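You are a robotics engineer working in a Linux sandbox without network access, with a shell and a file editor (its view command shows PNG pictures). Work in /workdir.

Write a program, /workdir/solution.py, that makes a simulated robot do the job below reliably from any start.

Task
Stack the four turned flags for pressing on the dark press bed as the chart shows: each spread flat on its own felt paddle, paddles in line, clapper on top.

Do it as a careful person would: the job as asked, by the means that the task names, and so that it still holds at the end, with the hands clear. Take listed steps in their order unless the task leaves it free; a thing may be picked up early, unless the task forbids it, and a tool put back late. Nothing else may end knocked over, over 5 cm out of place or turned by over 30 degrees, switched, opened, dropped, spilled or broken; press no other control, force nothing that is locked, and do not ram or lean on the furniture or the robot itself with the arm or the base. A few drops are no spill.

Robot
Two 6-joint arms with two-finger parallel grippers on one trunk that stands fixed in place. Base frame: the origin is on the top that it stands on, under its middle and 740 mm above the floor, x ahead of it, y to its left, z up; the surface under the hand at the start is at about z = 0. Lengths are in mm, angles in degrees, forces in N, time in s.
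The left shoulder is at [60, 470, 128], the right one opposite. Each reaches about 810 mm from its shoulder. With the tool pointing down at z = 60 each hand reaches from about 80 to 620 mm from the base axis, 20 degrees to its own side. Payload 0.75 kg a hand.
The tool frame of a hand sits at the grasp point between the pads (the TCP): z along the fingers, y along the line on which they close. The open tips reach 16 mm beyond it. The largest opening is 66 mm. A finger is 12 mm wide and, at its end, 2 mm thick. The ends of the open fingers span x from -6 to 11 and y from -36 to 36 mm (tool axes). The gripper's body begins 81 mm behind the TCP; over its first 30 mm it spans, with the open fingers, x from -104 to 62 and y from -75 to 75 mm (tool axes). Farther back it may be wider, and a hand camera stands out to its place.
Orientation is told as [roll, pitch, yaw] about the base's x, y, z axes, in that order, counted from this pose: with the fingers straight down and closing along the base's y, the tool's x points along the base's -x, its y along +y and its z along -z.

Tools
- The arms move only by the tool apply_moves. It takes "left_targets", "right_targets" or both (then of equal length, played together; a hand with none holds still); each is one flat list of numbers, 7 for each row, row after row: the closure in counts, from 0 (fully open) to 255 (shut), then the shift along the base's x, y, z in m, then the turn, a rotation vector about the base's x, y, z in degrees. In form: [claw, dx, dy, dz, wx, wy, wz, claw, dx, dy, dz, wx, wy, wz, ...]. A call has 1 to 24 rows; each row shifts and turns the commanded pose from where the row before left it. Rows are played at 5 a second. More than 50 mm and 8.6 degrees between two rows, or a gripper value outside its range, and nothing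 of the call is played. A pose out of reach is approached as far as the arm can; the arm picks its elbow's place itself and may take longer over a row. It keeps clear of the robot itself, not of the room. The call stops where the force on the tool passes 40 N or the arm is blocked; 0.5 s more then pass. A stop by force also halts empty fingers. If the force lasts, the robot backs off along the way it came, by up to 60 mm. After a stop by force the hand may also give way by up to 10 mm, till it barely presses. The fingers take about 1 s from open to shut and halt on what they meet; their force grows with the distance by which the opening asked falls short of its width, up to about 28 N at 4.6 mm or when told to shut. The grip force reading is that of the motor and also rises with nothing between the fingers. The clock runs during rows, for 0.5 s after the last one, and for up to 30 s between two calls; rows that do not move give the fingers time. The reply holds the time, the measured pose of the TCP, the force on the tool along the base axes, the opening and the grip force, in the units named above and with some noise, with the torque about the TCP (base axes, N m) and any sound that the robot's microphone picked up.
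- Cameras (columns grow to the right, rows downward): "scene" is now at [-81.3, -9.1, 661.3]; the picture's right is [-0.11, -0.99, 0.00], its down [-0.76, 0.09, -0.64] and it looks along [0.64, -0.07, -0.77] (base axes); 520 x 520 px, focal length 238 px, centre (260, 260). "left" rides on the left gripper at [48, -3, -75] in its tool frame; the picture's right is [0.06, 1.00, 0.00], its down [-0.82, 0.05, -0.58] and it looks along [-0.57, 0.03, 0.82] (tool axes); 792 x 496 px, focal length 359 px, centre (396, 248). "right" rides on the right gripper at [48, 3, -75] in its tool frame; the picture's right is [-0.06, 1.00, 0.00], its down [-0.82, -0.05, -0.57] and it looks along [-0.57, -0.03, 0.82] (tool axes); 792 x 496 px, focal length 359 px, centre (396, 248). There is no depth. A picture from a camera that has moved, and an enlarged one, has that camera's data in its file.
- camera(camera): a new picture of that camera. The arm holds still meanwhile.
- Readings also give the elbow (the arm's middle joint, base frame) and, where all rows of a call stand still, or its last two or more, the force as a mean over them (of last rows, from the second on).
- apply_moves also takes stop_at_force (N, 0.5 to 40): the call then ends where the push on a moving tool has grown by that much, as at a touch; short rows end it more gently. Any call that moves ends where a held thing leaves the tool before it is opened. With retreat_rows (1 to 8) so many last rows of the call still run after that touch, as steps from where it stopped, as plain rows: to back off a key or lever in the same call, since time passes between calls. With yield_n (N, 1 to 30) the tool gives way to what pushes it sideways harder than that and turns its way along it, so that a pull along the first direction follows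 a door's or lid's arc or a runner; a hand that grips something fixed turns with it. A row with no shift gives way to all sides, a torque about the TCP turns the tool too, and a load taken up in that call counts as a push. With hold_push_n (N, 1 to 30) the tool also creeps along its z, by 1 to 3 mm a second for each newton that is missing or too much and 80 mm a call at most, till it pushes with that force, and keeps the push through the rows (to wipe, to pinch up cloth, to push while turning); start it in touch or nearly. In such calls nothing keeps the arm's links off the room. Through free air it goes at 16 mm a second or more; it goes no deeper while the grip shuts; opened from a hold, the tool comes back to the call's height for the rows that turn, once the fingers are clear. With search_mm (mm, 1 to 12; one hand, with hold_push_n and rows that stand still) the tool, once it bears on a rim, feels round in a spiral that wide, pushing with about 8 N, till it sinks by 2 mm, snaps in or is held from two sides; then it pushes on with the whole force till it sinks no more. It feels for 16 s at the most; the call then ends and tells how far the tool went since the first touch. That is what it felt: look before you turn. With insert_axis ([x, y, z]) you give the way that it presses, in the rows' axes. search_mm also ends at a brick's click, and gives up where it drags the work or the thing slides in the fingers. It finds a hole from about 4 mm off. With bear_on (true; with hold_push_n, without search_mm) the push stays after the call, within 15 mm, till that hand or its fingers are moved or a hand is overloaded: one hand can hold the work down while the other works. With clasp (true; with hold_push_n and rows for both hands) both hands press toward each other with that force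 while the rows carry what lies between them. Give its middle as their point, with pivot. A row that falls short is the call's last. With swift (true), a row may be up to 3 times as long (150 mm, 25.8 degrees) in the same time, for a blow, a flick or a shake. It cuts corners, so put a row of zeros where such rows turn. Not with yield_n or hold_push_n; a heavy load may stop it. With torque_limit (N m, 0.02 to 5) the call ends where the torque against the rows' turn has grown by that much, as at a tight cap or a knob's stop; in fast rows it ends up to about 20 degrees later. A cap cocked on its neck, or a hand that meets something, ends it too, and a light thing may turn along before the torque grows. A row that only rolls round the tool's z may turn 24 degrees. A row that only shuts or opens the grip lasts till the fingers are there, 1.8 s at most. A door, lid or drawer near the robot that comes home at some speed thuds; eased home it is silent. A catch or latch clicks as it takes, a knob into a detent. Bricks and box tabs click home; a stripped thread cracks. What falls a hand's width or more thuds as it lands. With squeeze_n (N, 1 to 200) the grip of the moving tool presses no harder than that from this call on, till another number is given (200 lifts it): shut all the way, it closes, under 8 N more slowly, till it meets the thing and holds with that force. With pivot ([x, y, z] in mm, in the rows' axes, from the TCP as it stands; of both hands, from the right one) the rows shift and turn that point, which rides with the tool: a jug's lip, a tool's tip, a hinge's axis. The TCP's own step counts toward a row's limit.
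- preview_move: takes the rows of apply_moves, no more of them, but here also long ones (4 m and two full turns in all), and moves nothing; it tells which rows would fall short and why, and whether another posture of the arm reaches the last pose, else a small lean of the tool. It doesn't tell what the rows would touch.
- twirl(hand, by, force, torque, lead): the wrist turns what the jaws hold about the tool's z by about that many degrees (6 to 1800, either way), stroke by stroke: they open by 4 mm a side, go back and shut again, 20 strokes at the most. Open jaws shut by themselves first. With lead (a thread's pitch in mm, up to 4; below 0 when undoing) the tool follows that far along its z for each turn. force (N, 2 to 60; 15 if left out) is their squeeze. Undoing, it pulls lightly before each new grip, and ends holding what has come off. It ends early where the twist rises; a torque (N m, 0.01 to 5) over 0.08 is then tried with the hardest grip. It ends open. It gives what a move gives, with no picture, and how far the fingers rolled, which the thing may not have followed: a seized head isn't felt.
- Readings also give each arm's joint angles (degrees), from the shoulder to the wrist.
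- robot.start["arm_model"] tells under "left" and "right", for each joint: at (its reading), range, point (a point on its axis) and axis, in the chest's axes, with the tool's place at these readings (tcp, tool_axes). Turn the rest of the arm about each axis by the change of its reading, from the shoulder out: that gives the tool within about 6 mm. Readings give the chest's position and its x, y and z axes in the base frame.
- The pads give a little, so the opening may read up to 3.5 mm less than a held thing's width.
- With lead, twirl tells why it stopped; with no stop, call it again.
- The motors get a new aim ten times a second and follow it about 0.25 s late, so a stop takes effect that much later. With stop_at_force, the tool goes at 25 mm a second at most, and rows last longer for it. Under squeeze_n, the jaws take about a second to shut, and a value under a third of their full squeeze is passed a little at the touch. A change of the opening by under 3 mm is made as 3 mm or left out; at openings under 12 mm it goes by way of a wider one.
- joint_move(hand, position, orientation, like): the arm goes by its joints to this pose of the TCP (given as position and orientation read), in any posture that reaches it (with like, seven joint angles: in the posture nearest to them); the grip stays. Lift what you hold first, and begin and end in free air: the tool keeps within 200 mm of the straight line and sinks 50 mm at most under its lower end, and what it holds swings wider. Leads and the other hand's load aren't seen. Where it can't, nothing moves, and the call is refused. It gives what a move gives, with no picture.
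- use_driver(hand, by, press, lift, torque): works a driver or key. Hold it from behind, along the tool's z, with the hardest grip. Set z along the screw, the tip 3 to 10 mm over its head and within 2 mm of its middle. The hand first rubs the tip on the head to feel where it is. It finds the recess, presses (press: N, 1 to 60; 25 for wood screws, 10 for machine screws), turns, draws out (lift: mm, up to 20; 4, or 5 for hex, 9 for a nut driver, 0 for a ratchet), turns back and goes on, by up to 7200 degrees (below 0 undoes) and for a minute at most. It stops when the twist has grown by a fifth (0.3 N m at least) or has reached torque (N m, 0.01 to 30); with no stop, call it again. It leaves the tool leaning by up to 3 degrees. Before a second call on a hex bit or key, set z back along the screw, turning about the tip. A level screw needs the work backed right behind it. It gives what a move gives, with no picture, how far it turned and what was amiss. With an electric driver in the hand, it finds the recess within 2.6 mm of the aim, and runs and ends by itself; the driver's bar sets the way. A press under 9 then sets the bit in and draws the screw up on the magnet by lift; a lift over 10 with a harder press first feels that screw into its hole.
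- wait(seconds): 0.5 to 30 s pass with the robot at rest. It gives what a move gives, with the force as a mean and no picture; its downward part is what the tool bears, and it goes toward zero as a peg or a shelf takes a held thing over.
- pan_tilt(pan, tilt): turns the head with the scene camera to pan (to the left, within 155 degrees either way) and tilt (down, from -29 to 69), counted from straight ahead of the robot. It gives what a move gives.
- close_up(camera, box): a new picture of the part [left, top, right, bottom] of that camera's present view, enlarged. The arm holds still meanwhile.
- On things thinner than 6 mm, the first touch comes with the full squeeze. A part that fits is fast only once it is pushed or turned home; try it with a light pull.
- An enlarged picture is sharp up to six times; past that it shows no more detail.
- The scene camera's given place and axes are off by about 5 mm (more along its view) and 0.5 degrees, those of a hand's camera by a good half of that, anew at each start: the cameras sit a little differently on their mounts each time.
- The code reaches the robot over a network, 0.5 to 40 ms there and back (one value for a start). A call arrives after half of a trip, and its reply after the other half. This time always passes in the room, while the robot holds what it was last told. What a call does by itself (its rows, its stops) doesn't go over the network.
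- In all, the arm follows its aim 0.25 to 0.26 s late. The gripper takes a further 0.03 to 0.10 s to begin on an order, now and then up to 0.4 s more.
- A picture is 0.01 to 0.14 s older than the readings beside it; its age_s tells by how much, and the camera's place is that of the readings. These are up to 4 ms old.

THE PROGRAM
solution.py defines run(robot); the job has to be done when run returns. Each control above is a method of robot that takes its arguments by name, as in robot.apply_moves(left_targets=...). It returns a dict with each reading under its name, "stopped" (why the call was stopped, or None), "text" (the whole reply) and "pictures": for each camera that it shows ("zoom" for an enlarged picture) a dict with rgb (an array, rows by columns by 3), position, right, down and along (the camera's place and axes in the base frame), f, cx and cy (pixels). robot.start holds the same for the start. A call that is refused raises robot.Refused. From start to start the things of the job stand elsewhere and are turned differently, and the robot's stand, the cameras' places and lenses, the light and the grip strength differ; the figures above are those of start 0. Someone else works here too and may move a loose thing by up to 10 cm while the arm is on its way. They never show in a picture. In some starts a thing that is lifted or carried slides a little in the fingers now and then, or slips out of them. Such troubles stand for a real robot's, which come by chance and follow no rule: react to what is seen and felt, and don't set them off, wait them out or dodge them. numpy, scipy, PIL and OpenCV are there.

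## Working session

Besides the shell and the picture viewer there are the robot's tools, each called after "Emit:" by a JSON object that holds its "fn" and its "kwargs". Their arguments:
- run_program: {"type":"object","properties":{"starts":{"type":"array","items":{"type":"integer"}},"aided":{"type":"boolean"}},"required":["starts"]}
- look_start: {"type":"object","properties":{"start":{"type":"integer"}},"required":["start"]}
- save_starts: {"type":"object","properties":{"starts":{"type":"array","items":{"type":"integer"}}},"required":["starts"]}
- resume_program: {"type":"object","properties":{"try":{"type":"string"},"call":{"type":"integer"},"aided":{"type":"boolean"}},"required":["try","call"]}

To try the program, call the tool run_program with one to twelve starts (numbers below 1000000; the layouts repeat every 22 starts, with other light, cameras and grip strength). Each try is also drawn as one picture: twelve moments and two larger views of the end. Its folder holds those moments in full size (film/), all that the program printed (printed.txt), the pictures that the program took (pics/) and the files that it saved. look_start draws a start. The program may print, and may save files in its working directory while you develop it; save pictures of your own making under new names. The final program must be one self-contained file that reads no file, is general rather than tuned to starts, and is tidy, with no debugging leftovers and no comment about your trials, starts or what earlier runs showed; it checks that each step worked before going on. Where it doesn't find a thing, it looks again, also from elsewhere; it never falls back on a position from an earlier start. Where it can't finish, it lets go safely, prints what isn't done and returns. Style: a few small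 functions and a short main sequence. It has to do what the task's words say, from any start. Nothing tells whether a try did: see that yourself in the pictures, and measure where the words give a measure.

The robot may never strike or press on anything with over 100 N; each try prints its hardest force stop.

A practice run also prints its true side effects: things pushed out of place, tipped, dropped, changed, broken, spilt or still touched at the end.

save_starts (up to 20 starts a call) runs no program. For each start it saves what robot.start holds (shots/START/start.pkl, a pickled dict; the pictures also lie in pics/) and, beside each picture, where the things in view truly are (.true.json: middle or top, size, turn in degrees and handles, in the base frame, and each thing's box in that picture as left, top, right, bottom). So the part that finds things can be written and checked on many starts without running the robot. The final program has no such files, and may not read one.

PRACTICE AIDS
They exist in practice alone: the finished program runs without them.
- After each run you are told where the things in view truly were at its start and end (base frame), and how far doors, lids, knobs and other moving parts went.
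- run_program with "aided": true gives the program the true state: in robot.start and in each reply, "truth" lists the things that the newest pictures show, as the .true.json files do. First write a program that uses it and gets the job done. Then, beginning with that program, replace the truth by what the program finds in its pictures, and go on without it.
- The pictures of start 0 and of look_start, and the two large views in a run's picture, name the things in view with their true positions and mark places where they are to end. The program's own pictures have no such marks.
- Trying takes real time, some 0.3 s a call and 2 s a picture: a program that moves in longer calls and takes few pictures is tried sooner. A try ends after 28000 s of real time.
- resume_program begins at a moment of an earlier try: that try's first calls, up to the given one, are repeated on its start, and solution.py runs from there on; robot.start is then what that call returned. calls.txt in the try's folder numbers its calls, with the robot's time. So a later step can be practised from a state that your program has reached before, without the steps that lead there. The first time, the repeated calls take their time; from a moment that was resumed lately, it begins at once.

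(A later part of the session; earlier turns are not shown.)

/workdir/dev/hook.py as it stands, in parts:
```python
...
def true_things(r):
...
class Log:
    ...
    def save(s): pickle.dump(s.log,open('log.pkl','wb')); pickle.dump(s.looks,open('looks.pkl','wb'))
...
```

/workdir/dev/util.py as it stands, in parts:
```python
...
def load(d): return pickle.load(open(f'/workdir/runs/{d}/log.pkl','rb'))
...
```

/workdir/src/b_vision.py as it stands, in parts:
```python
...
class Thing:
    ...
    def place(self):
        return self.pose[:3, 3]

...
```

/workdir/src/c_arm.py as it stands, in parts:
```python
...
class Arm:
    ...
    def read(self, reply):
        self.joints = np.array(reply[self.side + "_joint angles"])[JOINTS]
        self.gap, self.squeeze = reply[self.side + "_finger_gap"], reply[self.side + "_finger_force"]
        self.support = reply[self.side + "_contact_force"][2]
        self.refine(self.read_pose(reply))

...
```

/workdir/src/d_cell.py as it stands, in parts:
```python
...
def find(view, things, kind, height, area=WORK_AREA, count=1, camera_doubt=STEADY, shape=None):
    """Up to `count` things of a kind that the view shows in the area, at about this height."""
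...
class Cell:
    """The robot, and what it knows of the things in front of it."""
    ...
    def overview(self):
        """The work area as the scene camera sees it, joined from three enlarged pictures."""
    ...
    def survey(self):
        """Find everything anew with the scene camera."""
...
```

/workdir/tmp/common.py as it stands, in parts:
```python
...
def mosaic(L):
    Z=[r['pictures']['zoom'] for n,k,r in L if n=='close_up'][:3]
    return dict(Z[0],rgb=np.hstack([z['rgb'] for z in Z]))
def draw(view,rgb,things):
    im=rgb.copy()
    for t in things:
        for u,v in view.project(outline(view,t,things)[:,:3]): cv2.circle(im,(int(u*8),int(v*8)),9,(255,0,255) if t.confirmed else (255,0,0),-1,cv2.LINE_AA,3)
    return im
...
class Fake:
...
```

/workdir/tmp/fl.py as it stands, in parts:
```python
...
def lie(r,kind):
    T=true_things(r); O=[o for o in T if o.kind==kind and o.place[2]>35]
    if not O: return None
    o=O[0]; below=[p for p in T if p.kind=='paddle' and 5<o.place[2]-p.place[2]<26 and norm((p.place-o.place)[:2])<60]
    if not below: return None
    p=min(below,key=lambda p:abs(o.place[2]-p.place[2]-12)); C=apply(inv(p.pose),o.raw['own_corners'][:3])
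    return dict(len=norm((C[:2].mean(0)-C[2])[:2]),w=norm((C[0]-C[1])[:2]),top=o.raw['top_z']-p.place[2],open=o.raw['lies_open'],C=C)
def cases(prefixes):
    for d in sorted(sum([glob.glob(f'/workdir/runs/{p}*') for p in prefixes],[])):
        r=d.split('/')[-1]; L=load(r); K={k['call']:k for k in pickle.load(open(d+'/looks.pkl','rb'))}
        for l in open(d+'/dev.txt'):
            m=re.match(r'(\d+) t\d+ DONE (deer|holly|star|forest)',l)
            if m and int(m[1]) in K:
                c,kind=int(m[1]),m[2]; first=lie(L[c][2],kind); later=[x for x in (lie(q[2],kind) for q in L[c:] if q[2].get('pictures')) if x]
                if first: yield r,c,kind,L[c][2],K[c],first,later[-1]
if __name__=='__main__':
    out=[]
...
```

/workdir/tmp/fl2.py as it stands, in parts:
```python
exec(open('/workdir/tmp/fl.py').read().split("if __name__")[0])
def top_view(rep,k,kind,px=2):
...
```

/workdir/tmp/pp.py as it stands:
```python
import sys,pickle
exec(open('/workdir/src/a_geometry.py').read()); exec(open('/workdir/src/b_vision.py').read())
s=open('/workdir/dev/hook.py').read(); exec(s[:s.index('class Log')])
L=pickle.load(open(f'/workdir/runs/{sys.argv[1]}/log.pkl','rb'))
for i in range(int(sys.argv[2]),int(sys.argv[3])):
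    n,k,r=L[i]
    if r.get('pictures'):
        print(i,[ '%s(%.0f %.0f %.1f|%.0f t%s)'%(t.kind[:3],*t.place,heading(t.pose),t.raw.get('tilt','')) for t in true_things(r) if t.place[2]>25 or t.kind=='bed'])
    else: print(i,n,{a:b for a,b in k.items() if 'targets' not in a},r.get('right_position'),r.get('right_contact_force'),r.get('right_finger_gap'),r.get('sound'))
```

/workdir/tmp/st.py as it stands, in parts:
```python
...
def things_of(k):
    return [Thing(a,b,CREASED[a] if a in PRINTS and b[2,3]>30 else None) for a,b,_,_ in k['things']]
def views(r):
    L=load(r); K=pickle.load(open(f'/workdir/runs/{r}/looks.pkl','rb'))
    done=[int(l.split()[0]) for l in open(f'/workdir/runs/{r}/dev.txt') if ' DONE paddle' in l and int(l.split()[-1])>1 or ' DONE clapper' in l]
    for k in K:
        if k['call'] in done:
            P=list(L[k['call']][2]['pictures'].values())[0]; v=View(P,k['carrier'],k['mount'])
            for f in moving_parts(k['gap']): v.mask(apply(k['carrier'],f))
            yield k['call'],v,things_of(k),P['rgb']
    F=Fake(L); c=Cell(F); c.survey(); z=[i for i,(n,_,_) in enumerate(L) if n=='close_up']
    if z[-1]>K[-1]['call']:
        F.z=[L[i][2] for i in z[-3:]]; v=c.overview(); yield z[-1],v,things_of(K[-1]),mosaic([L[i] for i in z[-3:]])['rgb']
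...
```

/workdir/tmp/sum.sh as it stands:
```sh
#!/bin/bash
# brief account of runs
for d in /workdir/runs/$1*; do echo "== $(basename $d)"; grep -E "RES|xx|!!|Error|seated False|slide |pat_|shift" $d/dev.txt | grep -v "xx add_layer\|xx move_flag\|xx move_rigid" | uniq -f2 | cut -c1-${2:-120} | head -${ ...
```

Emit:
{"fn": "run_program", "kwargs": {"starts": [6,15,17,9,12,10], "aided": true}}

```text
start 6: the program ran to its end; ended at 508 s after 431 calls; force stops 0; side effects: none; picture: runs/038_start6/film.png
truly, at the start (base frame, mm): felt paddle middle [276.0, -53.0, 19.0], turned -90.0 degrees; felt paddle middle [277.0, 77.0, 19.0], turned -90.0 degrees; felt paddle middle [251.0, 212.0, 19.0], turned -99.0 degrees; felt paddle middle [283.0, 382.0, 19.0], turned -10.0 degrees; turned deer flag middle [394.0, -505.0, 1.0], its own corners [[420.0, -543.0, 1.0], [420.0, -467.0, 1.0], [320.0, -505.0, 1.0], [320.0, -505.0, 1.0]], 100% lying open; turned holly flag middle [267.0, -396.0, 1.0], its own corners [[291.0, -435.0, 1.0], [294.0, -360.0, 1.0], [194.0, -393.0, 0.0], [194.0, -393.0, 0.0]], 100% lying open; turned star flag middle [395.0, -394.0, 1.0], its own corners [[422.0, -432.0, 1.0], [421.0, -356.0, 1.0], [322.0, -394.0, 0.0], [322.0, -394.0, 0.0]], 100% lying open; turned forest flag middle [259.0, -521.0, 1.0], its own corners [[272.0, -564.0, 1.0], [296.0, -493.0, 1.0], [189.0, -499.0, 0.0], [189.0, -499.0, 0.0]], 100% lying open; wooden clapper middle [441.0, 12.0, 40.0], turned 0.0 degrees; dark press bed middle [321.0, -282.0, 24.0], turned 159.0 degrees; blue project board middle [337.0, 42.0, 6.0], turned -90.0 degrees; pressing chart middle [624.0, 35.0, 133.0], turned -91.0 degrees
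truly, at the end (base frame, mm): felt paddle middle [325.0, -255.0, 44.0], turned -106.0 degrees; felt paddle middle [304.0, -263.0, 57.0], turned -114.0 degrees; felt paddle middle [507.0, -272.0, 17.0], turned -45.0 degrees; felt paddle middle [337.0, -245.0, 71.0], turned -106.0 degrees; turned deer flag middle [370.0, -265.0, 50.0], its own corners [[384.0, -308.0, 51.0], [406.0, -238.0, 51.0], [299.0, -243.0, 50.0], [299.0, -243.0, 50.0]], 100% lying open; turned star flag middle [543.0, -241.0, 21.0], its own corners [[584.0, -251.0, 15.0], [537.0, -198.0, 25.0], [488.0, -286.0, 25.0], [488.0, -286.0, 25.0]], 100% lying open; turned forest flag middle [259.0, -521.0, 1.0], its own corners [[272.0, -564.0, 1.0], [296.0, -493.0, 1.0], [189.0, -499.0, 0.0], [189.0, -499.0, 0.0]], 100% lying open; wooden clapper middle [441.0, 12.0, 40.0], turned 0.0 degrees; dark press bed middle [327.0, -252.0, 24.0], turned 161.0 degrees
Looking again: the paddle doesn't come to sit on the stack
Looking again: no hand can get at the star
Looking again: no hand can get at the star
Looking again: no hand can get at the star
Looking again: no hand can get at the star
Not stacked: star, paddle, forest, clapper

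start 15: the program ran to its end; ended at 401 s after 317 calls; force stops 0; side effects: none; picture: runs/038_start15/film.png
truly, at the start (base frame, mm): felt paddle middle [236.0, -48.0, 19.0], turned -87.0 degrees; felt paddle middle [271.0, 86.0, 19.0], turned -92.0 degrees; felt paddle middle [276.0, 216.0, 19.0], turned -92.0 degrees; felt paddle middle [293.0, 376.0, 19.0], turned 39.0 degrees; turned deer flag middle [394.0, -505.0, 1.0], its own corners [[420.0, -543.0, 1.0], [420.0, -467.0, 1.0], [320.0, -505.0, 1.0], [320.0, -505.0, 1.0]], 100% lying open; turned holly flag middle [267.0, -396.0, 1.0], its own corners [[291.0, -435.0, 1.0], [294.0, -360.0, 1.0], [193.0, -393.0, 0.0], [193.0, -393.0, 0.0]], 100% lying open; turned star flag middle [395.0, -394.0, 1.0], its own corners [[422.0, -432.0, 1.0], [420.0, -356.0, 1.0], [322.0, -394.0, 0.0], [322.0, -394.0, 0.0]], 100% lying open; turned forest flag middle [259.0, -521.0, 1.0], its own corners [[272.0, -565.0, 1.0], [295.0, -493.0, 1.0], [189.0, -500.0, 0.0], [189.0, -500.0, 0.0]], 100% lying open; wooden clapper middle [434.0, 15.0, 40.0], turned -2.0 degrees; dark press bed middle [311.0, -268.0, 24.0], turned -69.0 degrees
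truly, at the end (base frame, mm): felt paddle middle [295.0, -243.0, 43.0], turned -69.0 degrees; felt paddle middle [295.0, -243.0, 56.0], turned -69.0 degrees; felt paddle middle [294.0, -244.0, 69.0], turned -69.0 degrees; felt paddle middle [293.0, -244.0, 82.0], turned -69.0 degrees; wooden clapper middle [309.0, -237.0, 117.0], turned -68.0 degrees; dark press bed middle [303.0, -240.0, 24.0], turned -69.0 degrees
The stack is complete.

start 17: the program ran to its end; ended at 581 s after 431 calls; force stops 2, the hardest at 44 N; side effects: none; picture: runs/038_start17/film.png
truly, at the start (base frame, mm): felt paddle middle [255.0, 9.0, 19.0], turned -94.0 degrees; felt paddle middle [264.0, 139.0, 19.0], turned -94.0 degrees; felt paddle middle [272.0, 268.0, 19.0], turned -94.0 degrees; felt paddle middle [282.0, 449.0, 19.0], turned 153.0 degrees; turned deer flag middle [394.0, -505.0, 1.0], its own corners [[420.0, -543.0, 1.0], [420.0, -467.0, 1.0], [320.0, -505.0, 1.0], [320.0, -505.0, 1.0]], 100% lying open; turned holly flag middle [267.0, -396.0, 1.0], its own corners [[291.0, -435.0, 1.0], [294.0, -360.0, 1.0], [194.0, -393.0, 0.0], [194.0, -393.0, 0.0]], 100% lying open; turned star flag middle [395.0, -394.0, 1.0], its own corners [[422.0, -432.0, 1.0], [421.0, -356.0, 1.0], [322.0, -394.0, 0.0], [322.0, -394.0, 0.0]], 100% lying open; turned forest flag middle [259.0, -521.0, 1.0], its own corners [[272.0, -564.0, 1.0], [296.0, -493.0, 1.0], [189.0, -499.0, 0.0], [189.0, -499.0, 0.0]], 100% lying open; wooden clapper middle [424.0, 62.0, 40.0], turned -4.0 degrees; dark press bed middle [334.0, -222.0, 24.0], turned -166.0 degrees
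truly, at the end (base frame, mm): felt paddle middle [326.0, -224.0, 43.0], turned -77.0 degrees; felt paddle middle [325.0, -224.0, 56.0], turned -76.0 degrees; felt paddle middle [325.0, -224.0, 69.0], turned -76.0 degrees; felt paddle middle [323.0, -221.0, 82.0], turned -74.0 degrees; wooden clapper middle [340.0, -213.0, 117.0], turned -74.0 degrees; dark press bed middle [334.0, -222.0, 24.0], turned -166.0 degrees
Looking again: the clapper doesn't come to sit on the stack
Looking again: the fingers didn't get hold of the clapper
Looking again: the left arm was stopped: stopped in row 23 (left hand): the force on the tool passed its limit at 40 N (the readings are from after the stop); the commanded pose is now the measured one
Looking again: the left arm was stopped: stopped in row 5 (left hand): the force on the tool passed its limit at 44 N (the readings are from after the stop); the commanded pose is now the measured one
Looking again: the fingers didn't get hold of the clapper
Not stacked: clapper

start 9: the program ran to its end; ended at 540 s after 430 calls; force stops 0; side effects: none; picture: runs/038_start9/film.png
truly, at the start (base frame, mm): felt paddle middle [288.0, -34.0, 19.0], turned -90.0 degrees; felt paddle middle [287.0, 96.0, 19.0], turned -90.0 degrees; felt paddle middle [286.0, 226.0, 19.0], turned -90.0 degrees; felt paddle middle [277.0, 405.0, 19.0], turned -150.0 degrees; turned deer flag middle [394.0, -505.0, 1.0], its own corners [[420.0, -543.0, 1.0], [420.0, -467.0, 1.0], [320.0, -505.0, 1.0], [320.0, -505.0, 1.0]], 100% lying open; turned holly flag middle [267.0, -396.0, 1.0], its own corners [[291.0, -435.0, 1.0], [294.0, -360.0, 1.0], [193.0, -393.0, 0.0], [193.0, -393.0, 0.0]], 100% lying open; turned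 star flag middle [395.0, -394.0, 1.0], its own corners [[422.0, -432.0, 1.0], [420.0, -356.0, 1.0], [322.0, -394.0, 0.0], [322.0, -394.0, 0.0]], 100% lying open; turned forest flag middle [259.0, -521.0, 1.0], its own corners [[272.0, -565.0, 1.0], [295.0, -493.0, 1.0], [189.0, -500.0, 0.0], [189.0, -500.0, 0.0]], 100% lying open; wooden clapper middle [452.0, 32.0, 40.0], turned 0.0 degrees; dark press bed middle [321.0, -222.0, 24.0], turned 11.0 degrees
truly, at the end (base frame, mm): felt paddle middle [311.0, -225.0, 43.0], turned -79.0 degrees; felt paddle middle [310.0, -224.0, 56.0], turned -78.0 degrees; felt paddle middle [308.0, -225.0, 69.0], turned -77.0 degrees; felt paddle middle [308.0, -226.0, 82.0], turned -77.0 degrees; wooden clapper middle [321.0, -220.0, 117.0], turned -77.0 degrees; dark press bed middle [321.0, -222.0, 24.0], turned 11.0 degrees
Looking again: the holly is not where it was
Looking again: the clapper is not where it was
The stack is complete.

start 12: the program ran to its end; ended at 456 s after 387 calls; force stops 0; side effects: none; picture: runs/038_start12/film.png
truly, at the start (base frame, mm): felt paddle middle [278.0, -59.0, 19.0], turned -89.0 degrees; felt paddle middle [275.0, 71.0, 19.0], turned -89.0 degrees; felt paddle middle [273.0, 201.0, 19.0], turned -89.0 degrees; felt paddle middle [245.0, 357.0, 19.0], turned -55.0 degrees; turned deer flag middle [394.0, -505.0, 1.0], its own corners [[420.0, -543.0, 1.0], [420.0, -467.0, 1.0], [320.0, -505.0, 1.0], [320.0, -505.0, 1.0]], 100% lying open; turned holly flag middle [267.0, -396.0, 1.0], its own corners [[291.0, -435.0, 1.0], [294.0, -360.0, 1.0], [194.0, -393.0, 0.0], [194.0, -393.0, 0.0]], 100% lying open; turned star flag middle [395.0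, -394.0, 1.0], its own corners [[422.0, -432.0, 1.0], [421.0, -356.0, 1.0], [322.0, -394.0, 0.0], [322.0, -394.0, 0.0]], 100% lying open; turned forest flag middle [259.0, -521.0, 1.0], its own corners [[272.0, -564.0, 1.0], [296.0, -493.0, 1.0], [189.0, -499.0, 0.0], [189.0, -499.0, 0.0]], 100% lying open; wooden clapper middle [433.0, 92.0, 40.0], turned 85.0 degrees; dark press bed middle [312.0, -238.0, 24.0], turned -89.0 degrees; blue project board middle [336.0, 38.0, 6.0], turned -89.0 degrees
truly, at the end (base frame, mm): felt paddle middle [301.0, -240.0, 43.0], turned -88.0 degrees; felt paddle middle [300.0, -243.0, 56.0], turned -88.0 degrees; felt paddle middle [298.0, -243.0, 70.0], turned -87.0 degrees; felt paddle middle [298.0, -243.0, 83.0], turned -87.0 degrees; wooden clapper middle [314.0, -241.0, 118.0], turned -86.0 degrees; dark press bed middle [312.0, -238.0, 24.0], turned -89.0 degrees
The stack is complete.

start 10: the program ran to its end; ended at 428 s after 348 calls; force stops 0; side effects: none; picture: runs/038_start10/film.png
truly, at the start (base frame, mm): felt paddle middle [284.0, -30.0, 19.0], turned -90.0 degrees; felt paddle middle [285.0, 100.0, 19.0], turned -90.0 degrees; felt paddle middle [286.0, 230.0, 19.0], turned -90.0 degrees; felt paddle middle [308.0, 439.0, 19.0], turned 73.0 degrees; turned deer flag middle [394.0, -505.0, 1.0], its own corners [[420.0, -543.0, 1.0], [420.0, -467.0, 1.0], [320.0, -505.0, 1.0], [320.0, -505.0, 1.0]], 100% lying open; turned holly flag middle [267.0, -396.0, 1.0], its own corners [[291.0, -435.0, 1.0], [294.0, -360.0, 1.0], [193.0, -393.0, 0.0], [193.0, -393.0, 0.0]], 100% lying open; turned star flag middle [395.0, -394.0, 1.0], its own corners [[422.0, -432.0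, 1.0], [420.0, -356.0, 1.0], [322.0, -394.0, 0.0], [322.0, -394.0, 0.0]], 100% lying open; turned forest flag middle [259.0, -521.0, 1.0], its own corners [[272.0, -565.0, 1.0], [295.0, -493.0, 1.0], [189.0, -500.0, 0.0], [189.0, -500.0, 0.0]], 100% lying open; wooden clapper middle [442.0, 153.0, 40.0], turned 171.0 degrees; dark press bed middle [357.0, -235.0, 24.0], turned -106.0 degrees; blue project board middle [345.0, 64.0, 6.0], turned -90.0 degrees; pressing chart middle [624.0, 53.0, 133.0], turned -91.0 degrees
truly, at the end (base frame, mm): felt paddle middle [350.0, -234.0, 43.0], turned -106.0 degrees; felt paddle middle [350.0, -233.0, 56.0], turned -105.0 degrees; felt paddle middle [351.0, -231.0, 69.0], turned -105.0 degrees; felt paddle middle [352.0, -231.0, 82.0], turned -105.0 degrees; wooden clapper middle [369.0, -234.0, 117.0], turned 75.0 degrees; dark press bed middle [357.0, -235.0, 24.0], turned -106.0 degrees
The stack is complete.
```

```bash
cd /workdir && cat > tmp/var.py <<'E'
exec(open('/workdir/tmp/fl.py').read().split("if __name__")[0])
out=[]
for r,c,kind,rep,k,a,b in cases(sys.argv[1:]):
    V=[l.split() for l in open(f'/workdir/runs/{r}/dev.txt') if ' VAR ' in l and int(l.split()[0])<c and l.split()[-1]==kind]
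    out.append('v%s %s %d %s n%d laid %.0fx%.0f top %.0f o%.2f base %.0f y %.0f -> %.0fx%.0f o%.2f'%(V[-1][3] if V else '-',r[1:].replace('start',''),c,kind[:2],len(V),a['len'],a['w'],a['top'],a['open'],a['C'][:2,0].mean(),a['C'][:,1].mean(),b['len'],b['w'],b['open']))
print(*sorted(out),sep='\n')
E
python3 tmp/var.py 038; tmp/sum.sh 038_start6 130 30
```

```text
v0 38_10 206 st n1 laid 88x74 top 26 o1.00 base 52 y 1 -> 98x75 o1.00
v0 38_12 317 fo n1 laid 82x73 top 28 o0.95 base 42 y -5 -> 84x65 o0.88
v0 38_15 204 st n1 laid 88x72 top 29 o0.99 base 47 y -0 -> 96x75 o1.00
v0 38_17 62 de n1 laid 96x60 top 25 o1.00 base 49 y -2 -> 98x69 o1.00
v0 38_6 129 ho n1 laid 90x75 top 26 o1.00 base 47 y 4 -> 82x74 o1.00
v0 38_9 304 st n1 laid 97x75 top 18 o1.00 base 44 y 2 -> 100x75 o1.00
v1 38_10 288 fo n1 laid 95x74 top 22 o1.00 base 45 y -2 -> 98x74 o1.00
v1 38_12 60 de n1 laid 85x74 top 25 o0.99 base 40 y 3 -> 89x75 o1.00
v1 38_15 282 fo n1 laid 97x72 top 25 o1.00 base 46 y -2 -> 99x73 o1.00
v1 38_17 146 ho n1 laid 97x74 top 19 o1.00 base 39 y -0 -> 99x75 o1.00
v1 38_6 208 st n1 laid 96x72 top 26 o1.00 base 42 y 3 -> 96x72 o1.00
v1 38_9 386 fo n1 laid 90x74 top 25 o1.00 base 42 y -3 -> 97x75 o1.00
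v2 38_10 61 de n1 laid 97x67 top 23 o1.00 base 43 y -0 -> 99x73 o1.00
v2 38_12 116 ho n1 laid 98x75 top 19 o1.00 base 37 y 0 -> 99x76 o1.00
v2 38_15 73 de n1 laid 96x75 top 19 o1.00 base 46 y 1 -> 98x75 o1.00
v2 38_17 230 st n1 laid 84x74 top 26 o0.99 base 39 y -4 -> 94x72 o1.00
v2 38_9 65 de n1 laid 89x73 top 23 o1.00 base 34 y 2 -> 97x73 o1.00
v3 38_10 121 ho n1 laid 98x76 top 18 o1.00 base 40 y -2 -> 100x75 o1.00
v3 38_12 223 st n1 laid 97x75 top 19 o1.00 base 39 y -1 -> 98x76 o1.00
v3 38_15 131 ho n1 laid 98x75 top 19 o1.00 base 48 y -1 -> 99x75 o1.00
v3 38_17 323 fo n1 laid 95x74 top 22 o1.00 base 41 y -1 -> 98x75 o1.00
v3 38_6 81 de n1 laid 95x73 top 22 o1.00 base 43 y 2 -> 101x73 o1.00
v3 38_9 200 ho n3 laid 89x49 top 34 o1.00 base 34 y -1 -> 98x54 o1.00
== 038_start6
21 t43 shift_bed 42 (335 -247 12|-22 t0.0)
81 t122   RES deer [[40, -37, 22], [46, 36, 14], [-51, 7, 13]] 1.0 56/66
129 t180   RES holly [[47, -36, 13], [46, 39, 14], [-43, 8, 13]] 1.0 66/66
208 t273   RES star [[48, -32, 13], [37, 40, 19], [-53, 0, 13]] 1.0 56/66
263 t335   seated False [  1.4   0.3 -13.    0.    0.    0.1]
292 t357   seated False [  2.5   0.9 -13.    0.    0.   -0.3]
320 t379   seated False [  2.2   2.3 -13.    0.    0.    0.6]
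351 t403   seated False [  2.6   1.8 -13.    0.    0.    0.2]
379 t425   seated False [ 6.4 -0.3 -5.5 -5.4  1.9  4.9]
379 t425 pat_down
397 t442   seated False [ 6.5 -0.8 -8.9 -5.   0.2  4.4]
397 t442 pat_down
208 t273 DONE star 6
431 t461 END c[136 247   2  45] p[-126  125   27  -61] p[-149  133   40  -69] p[-110  124   54  -61] deer? holly? star[[51, -40, 5], [56, 31, 15], [-41, 4, 15]] 1.0 forest[[75, -288, -49], [68, -213, -49], [-27, -262, -50]] 1.0
```

View /workdir/runs/038_start6/film.png

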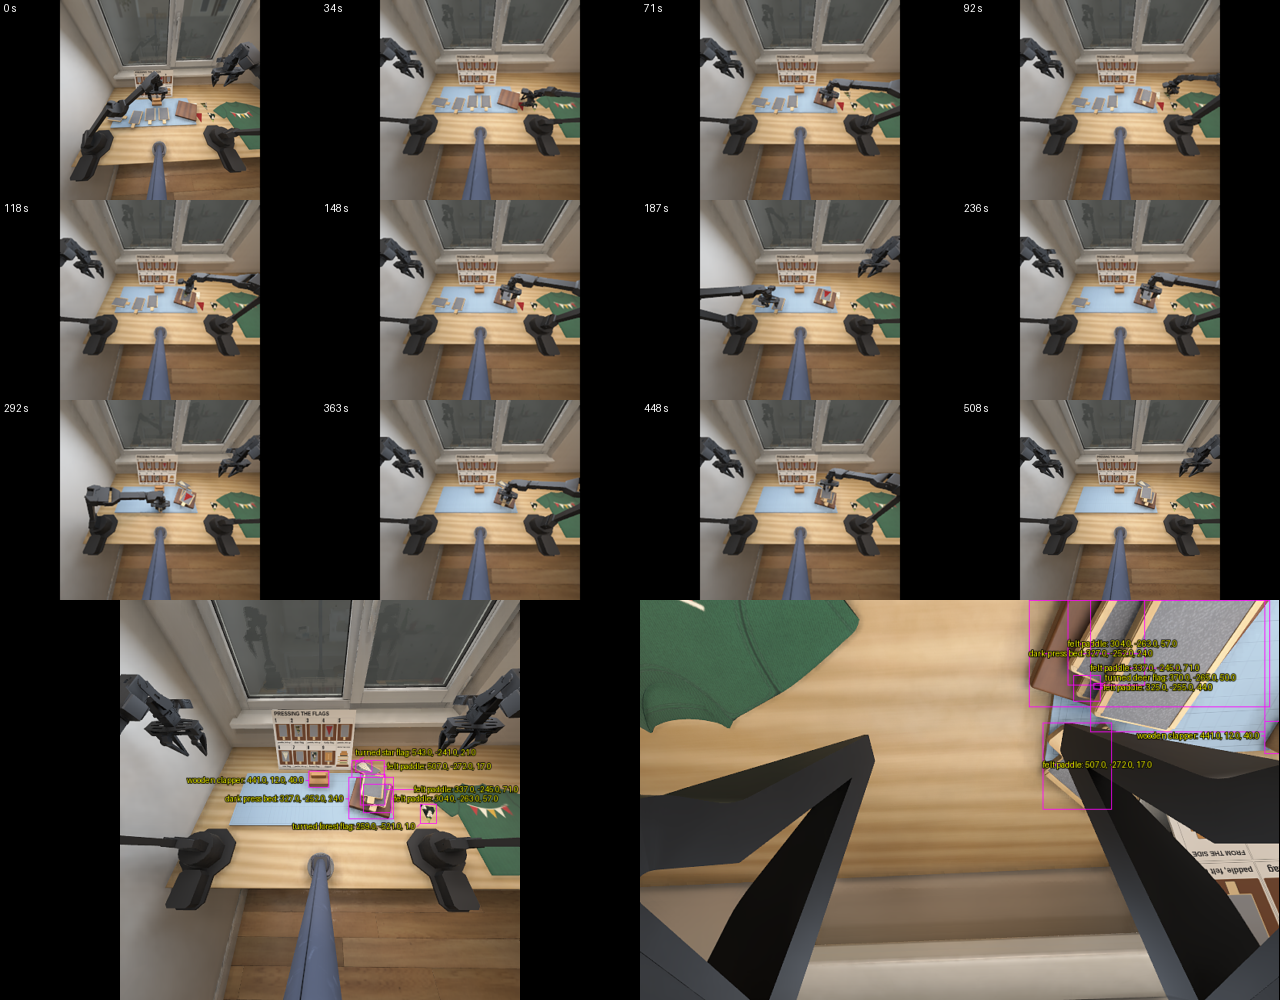

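```bash
cd /workdir && python3 tmp/pp.py 038_start6 183 222 | grep -v "apply_moves {} .*None$" | cut -c1-230; awk '$1>=204 && $1<=216' runs/038_start6/dev.txt | grep -v step | cut -c1-150;  python3 - <<'E'
exec(open('/workdir/tmp/common.py').read())
L=load('038_start6')
for i in range(203,214):
    n,k,r=L[i]; print(i,n,len(k.get('right_targets',k.get('left_targets',[])))//7,r.get('time_s'),r.get('right_position'),r.get('right_contact_force'),r.get('right_elbow'),r.get('sound'),[x for x in r.get('text','').split('\n') if 'sound' in x or 'hear' in x])
E
```

```text
184 ['pad(342 -253 36.0|-22 t0)', 'pad(342 -252 49.0|-22 t0)', 'pad(342 -250 62.0|-22 t0)', 'dee(354 -255 47.7|-27 t)', 'hol(360 -257 61.0|-25 t)', 'bed(332 -249 12.0|158 t0)']
185 apply_moves {'squeeze_n': 200} [397.5, -392.2, 39.4] [-0.3, -1.4, 2.1] 30.1 None
191 apply_moves {'hold_push_n': 5, 'insert_axis': [0, 0, -1]} [397.5, -393.1, 18.2] [2.4, 1.9, 4.1] 29.9 None
192 apply_moves {'hold_push_n': 5, 'insert_axis': [0, 0, -1], 'squeeze_n': 8} [397.6, -393.4, 18.1] [2.8, 1.7, 10.4] 2.5 None
194 ['pad(342 -253 36.0|-22 t0)', 'pad(342 -252 49.0|-22 t0)', 'pad(342 -250 62.0|-22 t0)', 'dee(354 -255 47.7|-27 t)', 'hol(360 -257 61.0|-25 t)', 'sta(399 -395 141.3|-7 t)', 'bed(332 -249 12.0|158 t0)']
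196 ['pad(342 -253 36.0|-22 t0)', 'pad(342 -252 49.0|-22 t0)', 'pad(342 -250 62.0|-22 t0)', 'dee(354 -255 47.7|-27 t)', 'hol(360 -257 61.0|-25 t)', 'sta(301 -234 141.7|-31 t)', 'bed(332 -249 12.0|158 t0)']
204 apply_moves {'hold_push_n': 2.5, 'insert_axis': [0, 0, -1]} [360.6, -255.2, 93.7] [-0.2, -1.3, 4.0] 2.3 None
205 apply_moves {'hold_push_n': 2.5, 'insert_axis': [0, 0, -1], 'squeeze_n': 200} [360.9, -255.2, 93.7] [3.6, 2.3, 9.9] 32.0 None
207 apply_moves {'squeeze_n': 200} [359.6, -255.3, 154.8] [0.1, 0.3, -5.1] 66.1 None
208 ['pad(342 -252 36.0|-22 t0)', 'pad(342 -252 49.0|-22 t0)', 'pad(342 -250 62.0|-22 t0)', 'dee(354 -255 47.7|-27 t)', 'hol(360 -257 61.0|-25 t)', 'sta(352 -251 76.0|-19 t)', 'bed(332 -248 12.0|158 t0)']
211 ['pad(342 -252 36.0|-22 t0)', 'pad(342 -252 49.0|-22 t0)', 'pad(342 -250 62.0|-22 t0)', 'dee(354 -255 47.7|-27 t)', 'hol(360 -257 61.0|-25 t)', 'sta(352 -251 76.0|-19 t)', 'bed(332 -248 12.0|158 t0)']
213 ['pad(342 -252 36.0|-22 t0)', 'pad(342 -252 49.0|-22 t0)', 'pad(342 -250 62.0|-22 t0)', 'dee(354 -255 47.7|-27 t)', 'hol(360 -257 61.0|-25 t)', 'sta(352 -251 76.0|-19 t)', 'bed(332 -248 12.0|158 t0)']
214 apply_moves {'squeeze_n': 200} [334.7, -446.3, 296.7] [2.4, 1.4, -2.2] 66.1 None
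216 apply_moves {'squeeze_n': 200} [334.6, -446.3, 297.2] [2.3, 0.7, -2.6] 66.1 None
218 ['pad(341 -252 36.0|-22 t0)', 'pad(308 -253 49.0|-34 t0)', 'pad(285 401 38.0|80 t0)', 'dee(352 -256 47.7|-27 t)', 'hol(319 -259 61.0|-44 t)', 'bed(332 -248 12.0|158 t0)']
220 ['pad(341 -252 36.0|-22 t0)', 'pad(308 -253 49.0|-34 t0)', 'pad(275 2 38.0|1 t1)', 'dee(352 -256 47.7|-27 t)', 'hol(319 -259 61.0|-44 t)', 'bed(332 -248 12.0|158 t0)']
204 t268     press (366 -256 92|68 t0.4) gap 2.3 F [-0.2, -1.3, 4.0]
205 t270     press (367 -256 92|68 t0.3) gap 32.0 F [3.6, 2.3, 9.9]
206 t272     move r (366 -256 152|68 t0.3) n1 [-0.2  0.4 -0.2  0.1 -0.1 -0. ] F [ 0.  0. -6.]
208 t273   look r [-1.4 -0.2 -0.2 -0.1 -0.   0. ] 502/533 star 56/66 (359 -253 73|-16 t0.0) err[7 -2 -3|4] T 1.0
208 t273   RES star [[48, -32, 13], [37, 40, 19], [-53, 0, 13]] 1.0 56/66
208 t273   seated True [2.7 0.6 0.  0.  0.  6.4]
208 t273 DONE star 6
208 t273 move_rigid left paddle (293 404 12|79 t0.0) grip (-82 0 19|0 t0.0) to (282 0 12|-0 t0.0)
209 t277     move r (340 -450 290|0 t0.0) n1 [ 1.1 -0.6 -3.4  0.   0.6 -0. ] F [ 2.  0. -4.]
210 t280     move l (278 323 106|79 t0.0) n1 [-1.9 -0.2 -3.6  0.3  0.7  0.2] F [0. 0. 4.]
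211 t280   look l [ 1.2 -2.7  0.5 -0.2 -0.  -0.1] 220/246 paddle 171/180 (292 404 12|79 t0.8) err[6 5 -0|-1] T0 
212 t282     move l (276 324 56|79 t0.0) n1 [-1.3  1.1 -2.8  0.1  0.1  0.1] F [1. 0. 4.]
213 t282   look l [ 0.1  0.4  0.1 -0.  -0.  -0. ] 212/238 paddle 157/170 (292 405 12|79 t0.9) err[5 5 -0|-1] T0 
215 t284     move l (276 324 31|79 t0.0) n1 [-0.1  0.4 -0.3  0.2  0.2  0.1] F [ 1. -1.  5.]
216 t285   hold gap 29.2
203 apply_moves 1 267.1 [360.7, -254.9, 93.6] [1.7, -0.1, 10.8] [138.0, -418.0, 419.0] None []
204 apply_moves 4 268.4 [360.6, -255.2, 93.7] [-0.2, -1.3, 4.0] [138.0, -418.0, 419.0] None []
205 apply_moves 5 270.4 [360.9, -255.2, 93.7] [3.6, 2.3, 9.9] [138.0, -418.0, 419.0] None []
206 apply_moves 5 271.9 [359.8, -255.3, 153.9] [0.1, 0.1, -5.6] [121.0, -428.9, 424.9] None []
207 apply_moves 1 273.0 [359.6, -255.3, 154.8] [0.1, 0.3, -5.1] [121.0, -428.9, 424.9] None []
208 camera 0 None None None None None []
209 apply_moves 13 276.8 [334.9, -446.1, 294.7] [2.0, 0.2, -4.4] [37.8, -470.9, 433.0] None []
210 apply_moves 15 280.3 [334.7, -446.5, 295.9] [1.1, 0.7, -3.4] [37.0, -471.0, 432.9] None []
211 camera 0 None None None None None []
212 apply_moves 2 281.6 [334.7, -446.5, 296.2] [2.2, 0.6, -2.6] [37.0, -471.0, 432.9] None []
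213 camera 0 None None None None None []
```

```bash
cd /workdir && cat > tmp/ho.py <<'E'
exec(open('/workdir/tmp/fl.py').read().split("if __name__")[0])
for r,a,b in (('038_start6',129,221),('035_start19',155,235),('024_start3',100,360)):
    L=load(r); last=None; print(r)
    for i in range(a,min(b,len(L))):
        if L[i][2].get('pictures'):
            x=lie(L[i][2],'holly'); P=sorted([t for t in true_things(L[i][2]) if t.kind=='paddle' and t.place[2]>30 and t.place[1]<-150],key=lambda t:t.place[2])
            if x:
                s='%s top %.0f o%.2f'%(x['C'].round().astype(int).tolist(),x['top'],x['open'])+' '+' '.join('(%.0f %.0f %.0f t%s)'%(*p.place,p.raw['tilt']) for p in P[1:3])
                if s!=last: print('  ',i,s)
                last=s
E
python3 tmp/ho.py | cut -c1-150 | head -60
```

```text
038_start6
   129 [[47, -36, 13], [46, 39, 14], [-43, 8, 13]] top 26 o1.00 (342 -252 49 t0)
   165 [[47, -36, 13], [46, 39, 14], [-43, 8, 13]] top 26 o1.00 (342 -252 49 t0) (340 -247 97 t1)
   169 [[47, -36, 13], [46, 39, 14], [-43, 8, 13]] top 26 o1.00 (342 -252 49 t0) (342 -251 76 t0)
   179 [[51, -37, 13], [53, 37, 13], [-46, 5, 13]] top 13 o1.00 (342 -252 49 t0) (342 -250 62 t0)
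   218 [[39, -41, 13], [50, 33, 13], [-52, 12, 13]] top 17 o1.00 (308 -253 49 t0)
035_start19
   172 [[40, -36, 14], [39, 37, 13], [-45, -4, 13]] top 29 o1.00 (335 -203 49 t0)
   214 [[40, -36, 14], [39, 37, 13], [-45, -4, 13]] top 29 o1.00 (335 -203 49 t0) (333 -206 87 t1)
   218 [[45, -36, 13], [45, 39, 13], [-47, -4, 13]] top 24 o1.00 (335 -203 49 t0) (333 -206 75 t1)
   230 [[33, -73, 11], [64, -5, 13], [-42, 1, 12]] top 14 o1.00 (285 -190 49 t0) (332 -201 62 t1)
024_start3
   104 [[47, -35, 13], [48, 36, 16], [-40, 3, 13]] top 29 o0.97 (328 -248 49 t0)
   160 [[47, -35, 13], [48, 36, 16], [-40, 3, 13]] top 29 o0.97 (328 -248 49 t0) (328 -245 86 t1)
   163 [[47, -35, 13], [48, 36, 16], [-40, 3, 13]] top 29 o0.97 (328 -248 49 t0) (327 -247 77 t0)
   174 [[51, -38, 13], [55, 36, 13], [-45, 0, 12]] top 13 o1.00 (328 -247 49 t0) (326 -246 62 t0)
   199 [[51, -39, 13], [55, 34, 12], [-45, 0, 12]] top 13 o1.00 (327 -247 49 t0) (327 -246 62 t0)
   212 [[34, -73, 9], [96, -33, 6], [10, 26, 13]] top 18 o1.00 (297 -241 49 t0)
   226 [[35, -72, 10], [96, -32, 6], [10, 26, 13]] top 18 o1.00 (297 -241 65 t0)
   228 [[35, -72, 10], [97, -32, 7], [10, 27, 12]] top 18 o1.00 (325 -245 68 t0)
   231 [[35, -72, 15], [96, -31, 17], [10, 26, 15]] top 25 o1.00 (327 -245 54 t5)
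   241 [[36, -72, 10], [98, -32, 10], [9, 26, 13]] top 18 o1.00 (321 -246 49 t0)
   251 [[36, -72, 10], [97, -31, 6], [10, 27, 12]] top 18 o1.00 (320 -246 67 t0)
   253 [[36, -71, 11], [97, -31, 7], [10, 27, 13]] top 19 o1.00 (323 -245 67 t0)
   257 [[35, -72, 14], [97, -32, 15], [9, 26, 14]] top 23 o1.00 (325 -244 53 t4)
   267 [[35, -71, 10], [97, -31, 11], [9, 27, 13]] top 19 o1.00 (323 -246 49 t0)
   276 [[36, -71, 10], [97, -31, 7], [10, 27, 13]] top 19 o1.00 (321 -247 66 t0)
   278 [[35, -73, 10], [96, -33, 8], [10, 26, 12]] top 19 o1.00 (324 -245 69 t1)
   280 [[35, -72, 10], [97, -32, 7], [9, 26, 12]] top 19 o1.00 (325 -243 50 t1)
   290 [[34, -73, 10], [96, -33, 10], [9, 26, 13]] top 19 o1.00 (324 -244 49 t0)
   299 [[35, -71, 10], [96, -30, 7], [9, 27, 13]] top 19 o1.00 (325 -244 67 t0)
   301 [[35, -72, 11], [97, -32, 8], [10, 26, 12]] top 19 o1.00 (323 -243 70 t1)
   304 [[35, -72, 11], [96, -31, 8], [9, 26, 13]] top 19 o1.00 (325 -243 50 t1)
   314 [[35, -72, 10], [97, -32, 10], [9, 26, 13]] top 18 o1.00 (323 -245 49 t0)
   324 [[35, -72, 9], [97, -32, 7], [9, 26, 12]] top 18 o1.00 (324 -244 67 t0)
   326 [[34, -73, 10], [96, -32, 8], [9, 26, 12]] top 19 o1.00 (325 -244 68 t1)
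   328 [[35, -72, 11], [97, -32, 8], [9, 26, 12]] top 19 o1.00 (325 -244 50 t1)
   335 [[34, -73, 12], [96, -31, 15], [9, 26, 15]] top 23 o1.00 (326 -242 72 t4)
   337 [[34, -73, 7], [96, -32, 4], [9, 25, 13]] top 17 o1.00 (319 -243 69 t2)
   339 [[35, -73, 7], [96, -33, 3], [10, 25, 12]] top 16 o1.00 (319 -244 64 t2)
   350 [[35, -72, 10], [96, -30, 10], [9, 26, 13]] top 19 o1.00 (320 -244 49 t0)
```

```bash
cd /workdir && awk '$1>=323' runs/038_start17/dev.txt | grep -E "move_rigid|seated|xx|!!|hold|look|DONE|survey" | grep -v "xx add_l\|xx move_r" | cut -c1-165 | head -48
```

```text
323 t396   look r [ 4.2 -0.1 -0.8 -0.   0.7 -0.1] 582/629 forest 62/66 (347 -210 86|16 t0.0) err[-3 4 -2|1] T 1.0
323 t396   seated True [-2.9 -1.3  0.   0.   0.  -0.7]
323 t396 DONE forest 8
323 t396 move_rigid right clapper (420 68 12|86 t0.0) grip (-9 0 51|0 t35.0) to (337 -212 88|17 t0.0)
326 t399   look r [-0.8 -0.4 -0.6  0.1 -0.   0.2] 392/432 clapper 55/61 (419 67 13|86 t0.2) err[-5 5 1|0] T0 
329 t401   look r [ 1.6 -0.6 -0.4  0.2  0.   0.1] 379/419 clapper 50/58 (419 68 12|86 t0.2) err[-5 6 -0|0] T0 
332 t404   hold gap 23.5
335 t407   look r [ 1.9 -0.2 -0.9  0.   0.1 -0. ] 274/314 clapper 50/58 (419 68 109|86 t0.6) err[-5 6 -1|0] T1 
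338 t412   look r [ 2.4 -0.1  0.6  0.2 -0.2 -0.1] 308/348 clapper 50/58 (337 -216 124|16 t0.8) err[-3 3 -1|1] T1 
342 t415   look r [ 0.4 -0.3 -1.4 -0.   0.   0.1] 291/331 clapper 50/58 (338 -212 100|17 t0.1) err[-2 3 -1|1] T0 
354 t426   look r [ 1.7 -0.7 -3.4  0.1 -0.1  0.1] 331/371 clapper 43/61 (338 -210 90|15 t2.8) err[-2 3 1|-1] T0 
354 t426   seated False [ 1.3  1.6  1.9  0.4  2.8 -1.3]
354 t426   seated False [ 1.3  1.6  1.9  0.4  2.8 -1.3]
354 t426 move_rigid right clapper (338 -210 90|15 t2.8) grip (0 0 52|0 t0.0) to (337 -212 88|17 t0.0)
356 t428   look r [-0.9  0.7  1.   0.   0.2  0.1] 351/391 clapper 61/61 (338 -209 89|17 t0.7) err[-2 4 0|1] T0 
358 t429   look r [ 1.1 -0.6 -1.2  0.   0.   0.1] 285/325 clapper 37/46 (333 -209 94|15 t3.5) err[-7 4 5|-1] T0 
358 t429   seated False [-3.1  3.5  6.3 -1.7  3.1 -1.3]
358 t429   seated False [-3.1  3.5  6.3 -1.7  3.1 -1.3]
358 t429 move_rigid right clapper (333 -209 94|15 t3.5) grip (0 0 52|0 t0.0) to (337 -212 88|17 t0.0)
360 t430   look r [-1.2 -0.1 -0.2  0.1  0.1  0. ] 349/389 clapper 62/62 (338 -209 90|17 t0.2) err[-2 4 1|1] T0 
362 t431   look r [ 1.7 -0.8 -0.8  0.1 -0.   0.1] 286/332 clapper 33/48 (334 -210 93|15 t4.5) err[-6 3 4|-1] T0 
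362 t431   seated False [-3.   2.9  5.3 -2.   4.  -1.6]
362 t431   seated False [-3.   2.9  5.3 -2.   4.  -1.6]
362 t431 move_rigid right clapper (334 -210 93|15 t4.5) grip (0 0 52|0 t0.0) to (337 -212 88|17 t0.0)
364 t433   look r [-1.2  0.8  2.1  0.   0.  -0. ] 340/380 clapper 62/62 (338 -210 90|16 t0.4) err[-2 3 1|0] T0 
366 t434   look r [ 1.7 -1.4 -1.3  0.  -0.1  0.1] 284/324 clapper 38/45 (333 -210 94|16 t3.6) err[-7 3 5|-0] T0 
366 t434   seated False [-3.4  3.1  5.9 -1.6  3.2 -1.1]
366 t434   seated False [-3.4  3.1  5.9 -1.6  3.2 -1.1]
366 t434 move_rigid right clapper (333 -210 94|16 t3.6) grip (0 0 52|0 t0.0) to (337 -212 88|17 t0.0)
368 t435   look r [-1.3  0.5  1.1  0.2  0.1 -0. ] 345/385 clapper 62/62 (338 -210 90|17 t0.3) err[-2 3 1|1] T0 
370 t436   look r [ 1.4 -1.2 -1.5  0.1 -0.   0. ] 285/332 clapper 32/47 (333 -209 94|15 t4.3) err[-7 4 5|-1] T0 
370 t436   seated False [-3.3  3.2  5.8 -1.8  3.9 -1.6]
370 t436   seated False [-3.3  3.2  5.8 -1.8  3.9 -1.6]
370 t436 move_rigid right clapper (333 -209 94|15 t4.3) grip (0 0 52|0 t0.0) to (337 -212 88|17 t0.0)
372 t438   look r [-1.4  0.6  2.1  0.   0.1 -0. ] 350/390 clapper 63/63 (338 -210 90|17 t0.6) err[-2 3 1|1] T0 
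374 t439   look r [ 0.6 -1.2 -1.   0.  -0.1  0.1] 285/331 clapper 35/49 (336 -210 92|14 t8.6) err[-4 3 3|-2] T0 
374 t439   seated False [-0.7  1.8  4.1 -3.3  8.  -2.9]
374 t439   seated False [-0.7  1.8  4.1 -3.3  8.  -2.9]
374 t439 move_rigid right clapper (336 -210 92|14 t8.6) grip (0 0 52|0 t0.0) to (337 -212 88|17 t0.0)
376 t440   look r [-0.3  0.6  1.1 -0.   0.1 -0.1] 349/389 clapper 60/61 (338 -210 90|16 t1.7) err[-2 3 1|0] T0 
378 t441   look r [ 1.5 -1.1 -1.5 -0.  -0.   0. ] 284/324 clapper 39/45 (333 -210 94|16 t3.3) err[-7 3 5|-0] T0 
378 t441   seated False [-3.4  2.8  5.9 -1.5  2.9 -1.1]
378 t441   seated False [-3.4  2.8  5.9 -1.5  2.9 -1.1]
378 t441 move_rigid right clapper (333 -210 94|16 t3.3) grip (0 0 52|0 t0.0) to (337 -212 88|17 t0.0)
380 t443   look r [-1.2  0.7  1.6  0.1  0.1  0. ] 342/382 clapper 63/63 (338 -210 90|17 t0.3) err[-2 3 1|1] T0 
382 t444   look r [ 0.9 -1.1 -0.8  0.1 -0.1  0. ] 285/332 clapper 35/50 (337 -210 92|13 t9.0) err[-3 3 3|-3] T0 
387 t448 survey stack 8 boa(315 104 0|-4 t0.0) bed(331 -218 12|14 t0.0) pad(341 -215 36|14 t0.0) dee(357 -212 47|15 t0.0) pad(341 -214 49|14 t0.0) hol(351 -214 60|13
387 t448 move_rigid left clapper (459 524 0|-0 t0.0) grip (-3 0 52|0 t12.0) to (200 0 12|-0 t0.0)
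```

```bash
cd /workdir && cat > tmp/r4.py <<'E'
exec(open('/workdir/tmp/st.py').read().split("def scores")[0])
r='038_start17'; L=load(r); K=pickle.load(open(f'/workdir/runs/{r}/looks.pkl','rb')); F=Fake(L); c=Cell(F); c.survey()
k=[k for k in K if k['call']==382][0]; T=things_of(k); c.board,c.bed,c.stack,c.loose=T[0],T[1],T[2:10],[]
F.z=[L[i][2] for i in (385,386,387)]; v=c.overview(); rgb=mosaic([L[i] for i in (385,386,387)])['rgb']
out=[]
for h in (12,0,88):
    for t in find(v,c.things,'clapper',h): print(h,t.place,t.matched,t.shown); out.append(t)
save('a.png',cv2.resize(draw(v,rgb,out),None,fx=.75,fy=.75,interpolation=cv2.INTER_AREA))
E
python3 tmp/r4.py; tmp/sum.sh 038_start9 140 20; awk '$1>=116 && $1<=200' runs/038_start9/dev.txt | grep -E "move_flag|hold|VAR|look r.*holly" | cut -c1-150
```

```text
0 [466.5 519.5   0. ] 40 61
88 [ 337.8 -209.6   88. ] 64 84
== 038_start9
65 t84   RES deer [[37, -34, 13], [30, 39, 12], [-55, 3, 13]] 1.0 63/66
123 t152   xx locate the holly is not where it was
130 t174   RES holly [[93, -45, 14], [65, -111, 9], [5, -44, 30]] 0.92 37/51
132 t176   RES holly [[93, -45, 14], [65, -111, 9], [5, -44, 30]] 0.92 32/43
166 t218   RES holly [[-18, -4, 35], [34, 21, 35], [40, -58, 40]] 0.85 33/65
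166 t218   seated False [  1.7  -3.9  -0.3  -0.    0.  116.7]
168 t223   RES holly [[-18, -4, 35], [34, 21, 35], [40, -58, 40]] 0.85 39/66
170 t225   RES holly [[-18, -4, 35], [34, 21, 35], [40, -58, 40]] 0.85 37/60
200 t263   RES holly [[42, 15, 33], [26, -32, 33], [-52, 14, 13]] 1.0 52/66
257 t327   seated False [ 1.4  5.7  1.5 -2.8  0.6  3.7]
304 t377   RES star [[44, -36, 14], [43, 39, 13], [-53, 1, 15]] 1.0 49/66
386 t472   RES forest [[43, -35, 14], [40, 39, 14], [-47, -13, 13]] 1.0 66/66
417 t501   xx locate the clapper is not where it was
424 t536 DONE clapper 9
430 t540 END p[-1  1 13  1] p[-3  1 26  2] p[-3  0 39  2] c[-7  3 53  2] deer? holly? star? forest?
123 t152   look r [-2.5 -2.6  0.1  0.1 -0.1 -0.1] 466/544 holly 8/65 (342 -219 60|11 t0.0) err[-29 -8 -43|34] T 0.66
123 t152   xx move_flag the holly is not where it was
128 t160 move_flag right holly (415 -282 34|-128 t0.0) grip (10 0 16|90 t0.0) to (341 -219 60|11 t0.0)
130 t174   look r [-2.1  1.8 -1.9  0.7 -0.3  0. ] 234/261 holly 37/51 (407 -279 34|-127 t0.0) err[12 -2 -19|-113] T 0.92
132 t176   look r [ 0.2 -0.6  1.   0.2 -0.1  0. ] 201/232 holly 32/43 (409 -281 34|-129 t0.0) err[14 -4 -19|-115] T 0.92
142 t189   hold gap 2.7
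144 t191   look r [ 0.4 -1.  -0.9  0.  -0.1  0.2] 241/273 holly 32/43 (411 -281 148|-129 t0.2) err[7 10 -22|-138] T 0.54
147 t197   look r [ 0.4 -3.   0.3 -0.7 -0.4  0.1] 353/390 holly 32/43 (279 -240 146|10 t0.5) err[-12 -9 -18|-140] T 0.58
147 t197 VAR 3 holly
166 t218   look r [-1.  -2.2  1.6 -0.1  0.4 -0.1] 533/583 holly 33/65 (342 -220 60|11 t0.0) err[-6 11 -25|-115] T 0.85
166 t218 move_flag right holly (343 -224 59|128 t0.0) grip (10 0 16|-90 t0.0) to (341 -221 60|11 t0.0)
168 t223   look r [-2.6  1.1 -0.   0.3  0.3 -0. ] 421/440 holly 39/66 (349 -225 59|130 t0.0) err[-0 6 -25|3] T 0.85
170 t225   look r [-0.4 -0.1 -0.4 -0.   0.1 -0.1] 343/360 holly 37/60 (348 -224 59|130 t0.0) err[-1 6 -25|4] T 0.85
178 t236   hold gap 5.0
180 t238   look r [-1.  -0.9  0.4  0.2  0.   0.1] 257/282 holly 37/60 (345 -223 141|131 t0.4) err[-1 4 -15|7] T 0.63
182 t243   look r [ 0.7  3.2 -0.1  0.3 -0.6 -0.1] 213/252 holly 37/60 (281 -235 147|11 t0.3) err[10 -6 -12|6] T 0.58
182 t243 VAR 3 holly
200 t263   look r [ 0.9 -1.5 -0.1  0.1 -0.1  0.2] 397/426 holly 52/66 (340 -224 60|-5 t0.0) err[6 -4 -15|-3] T 1.0
```

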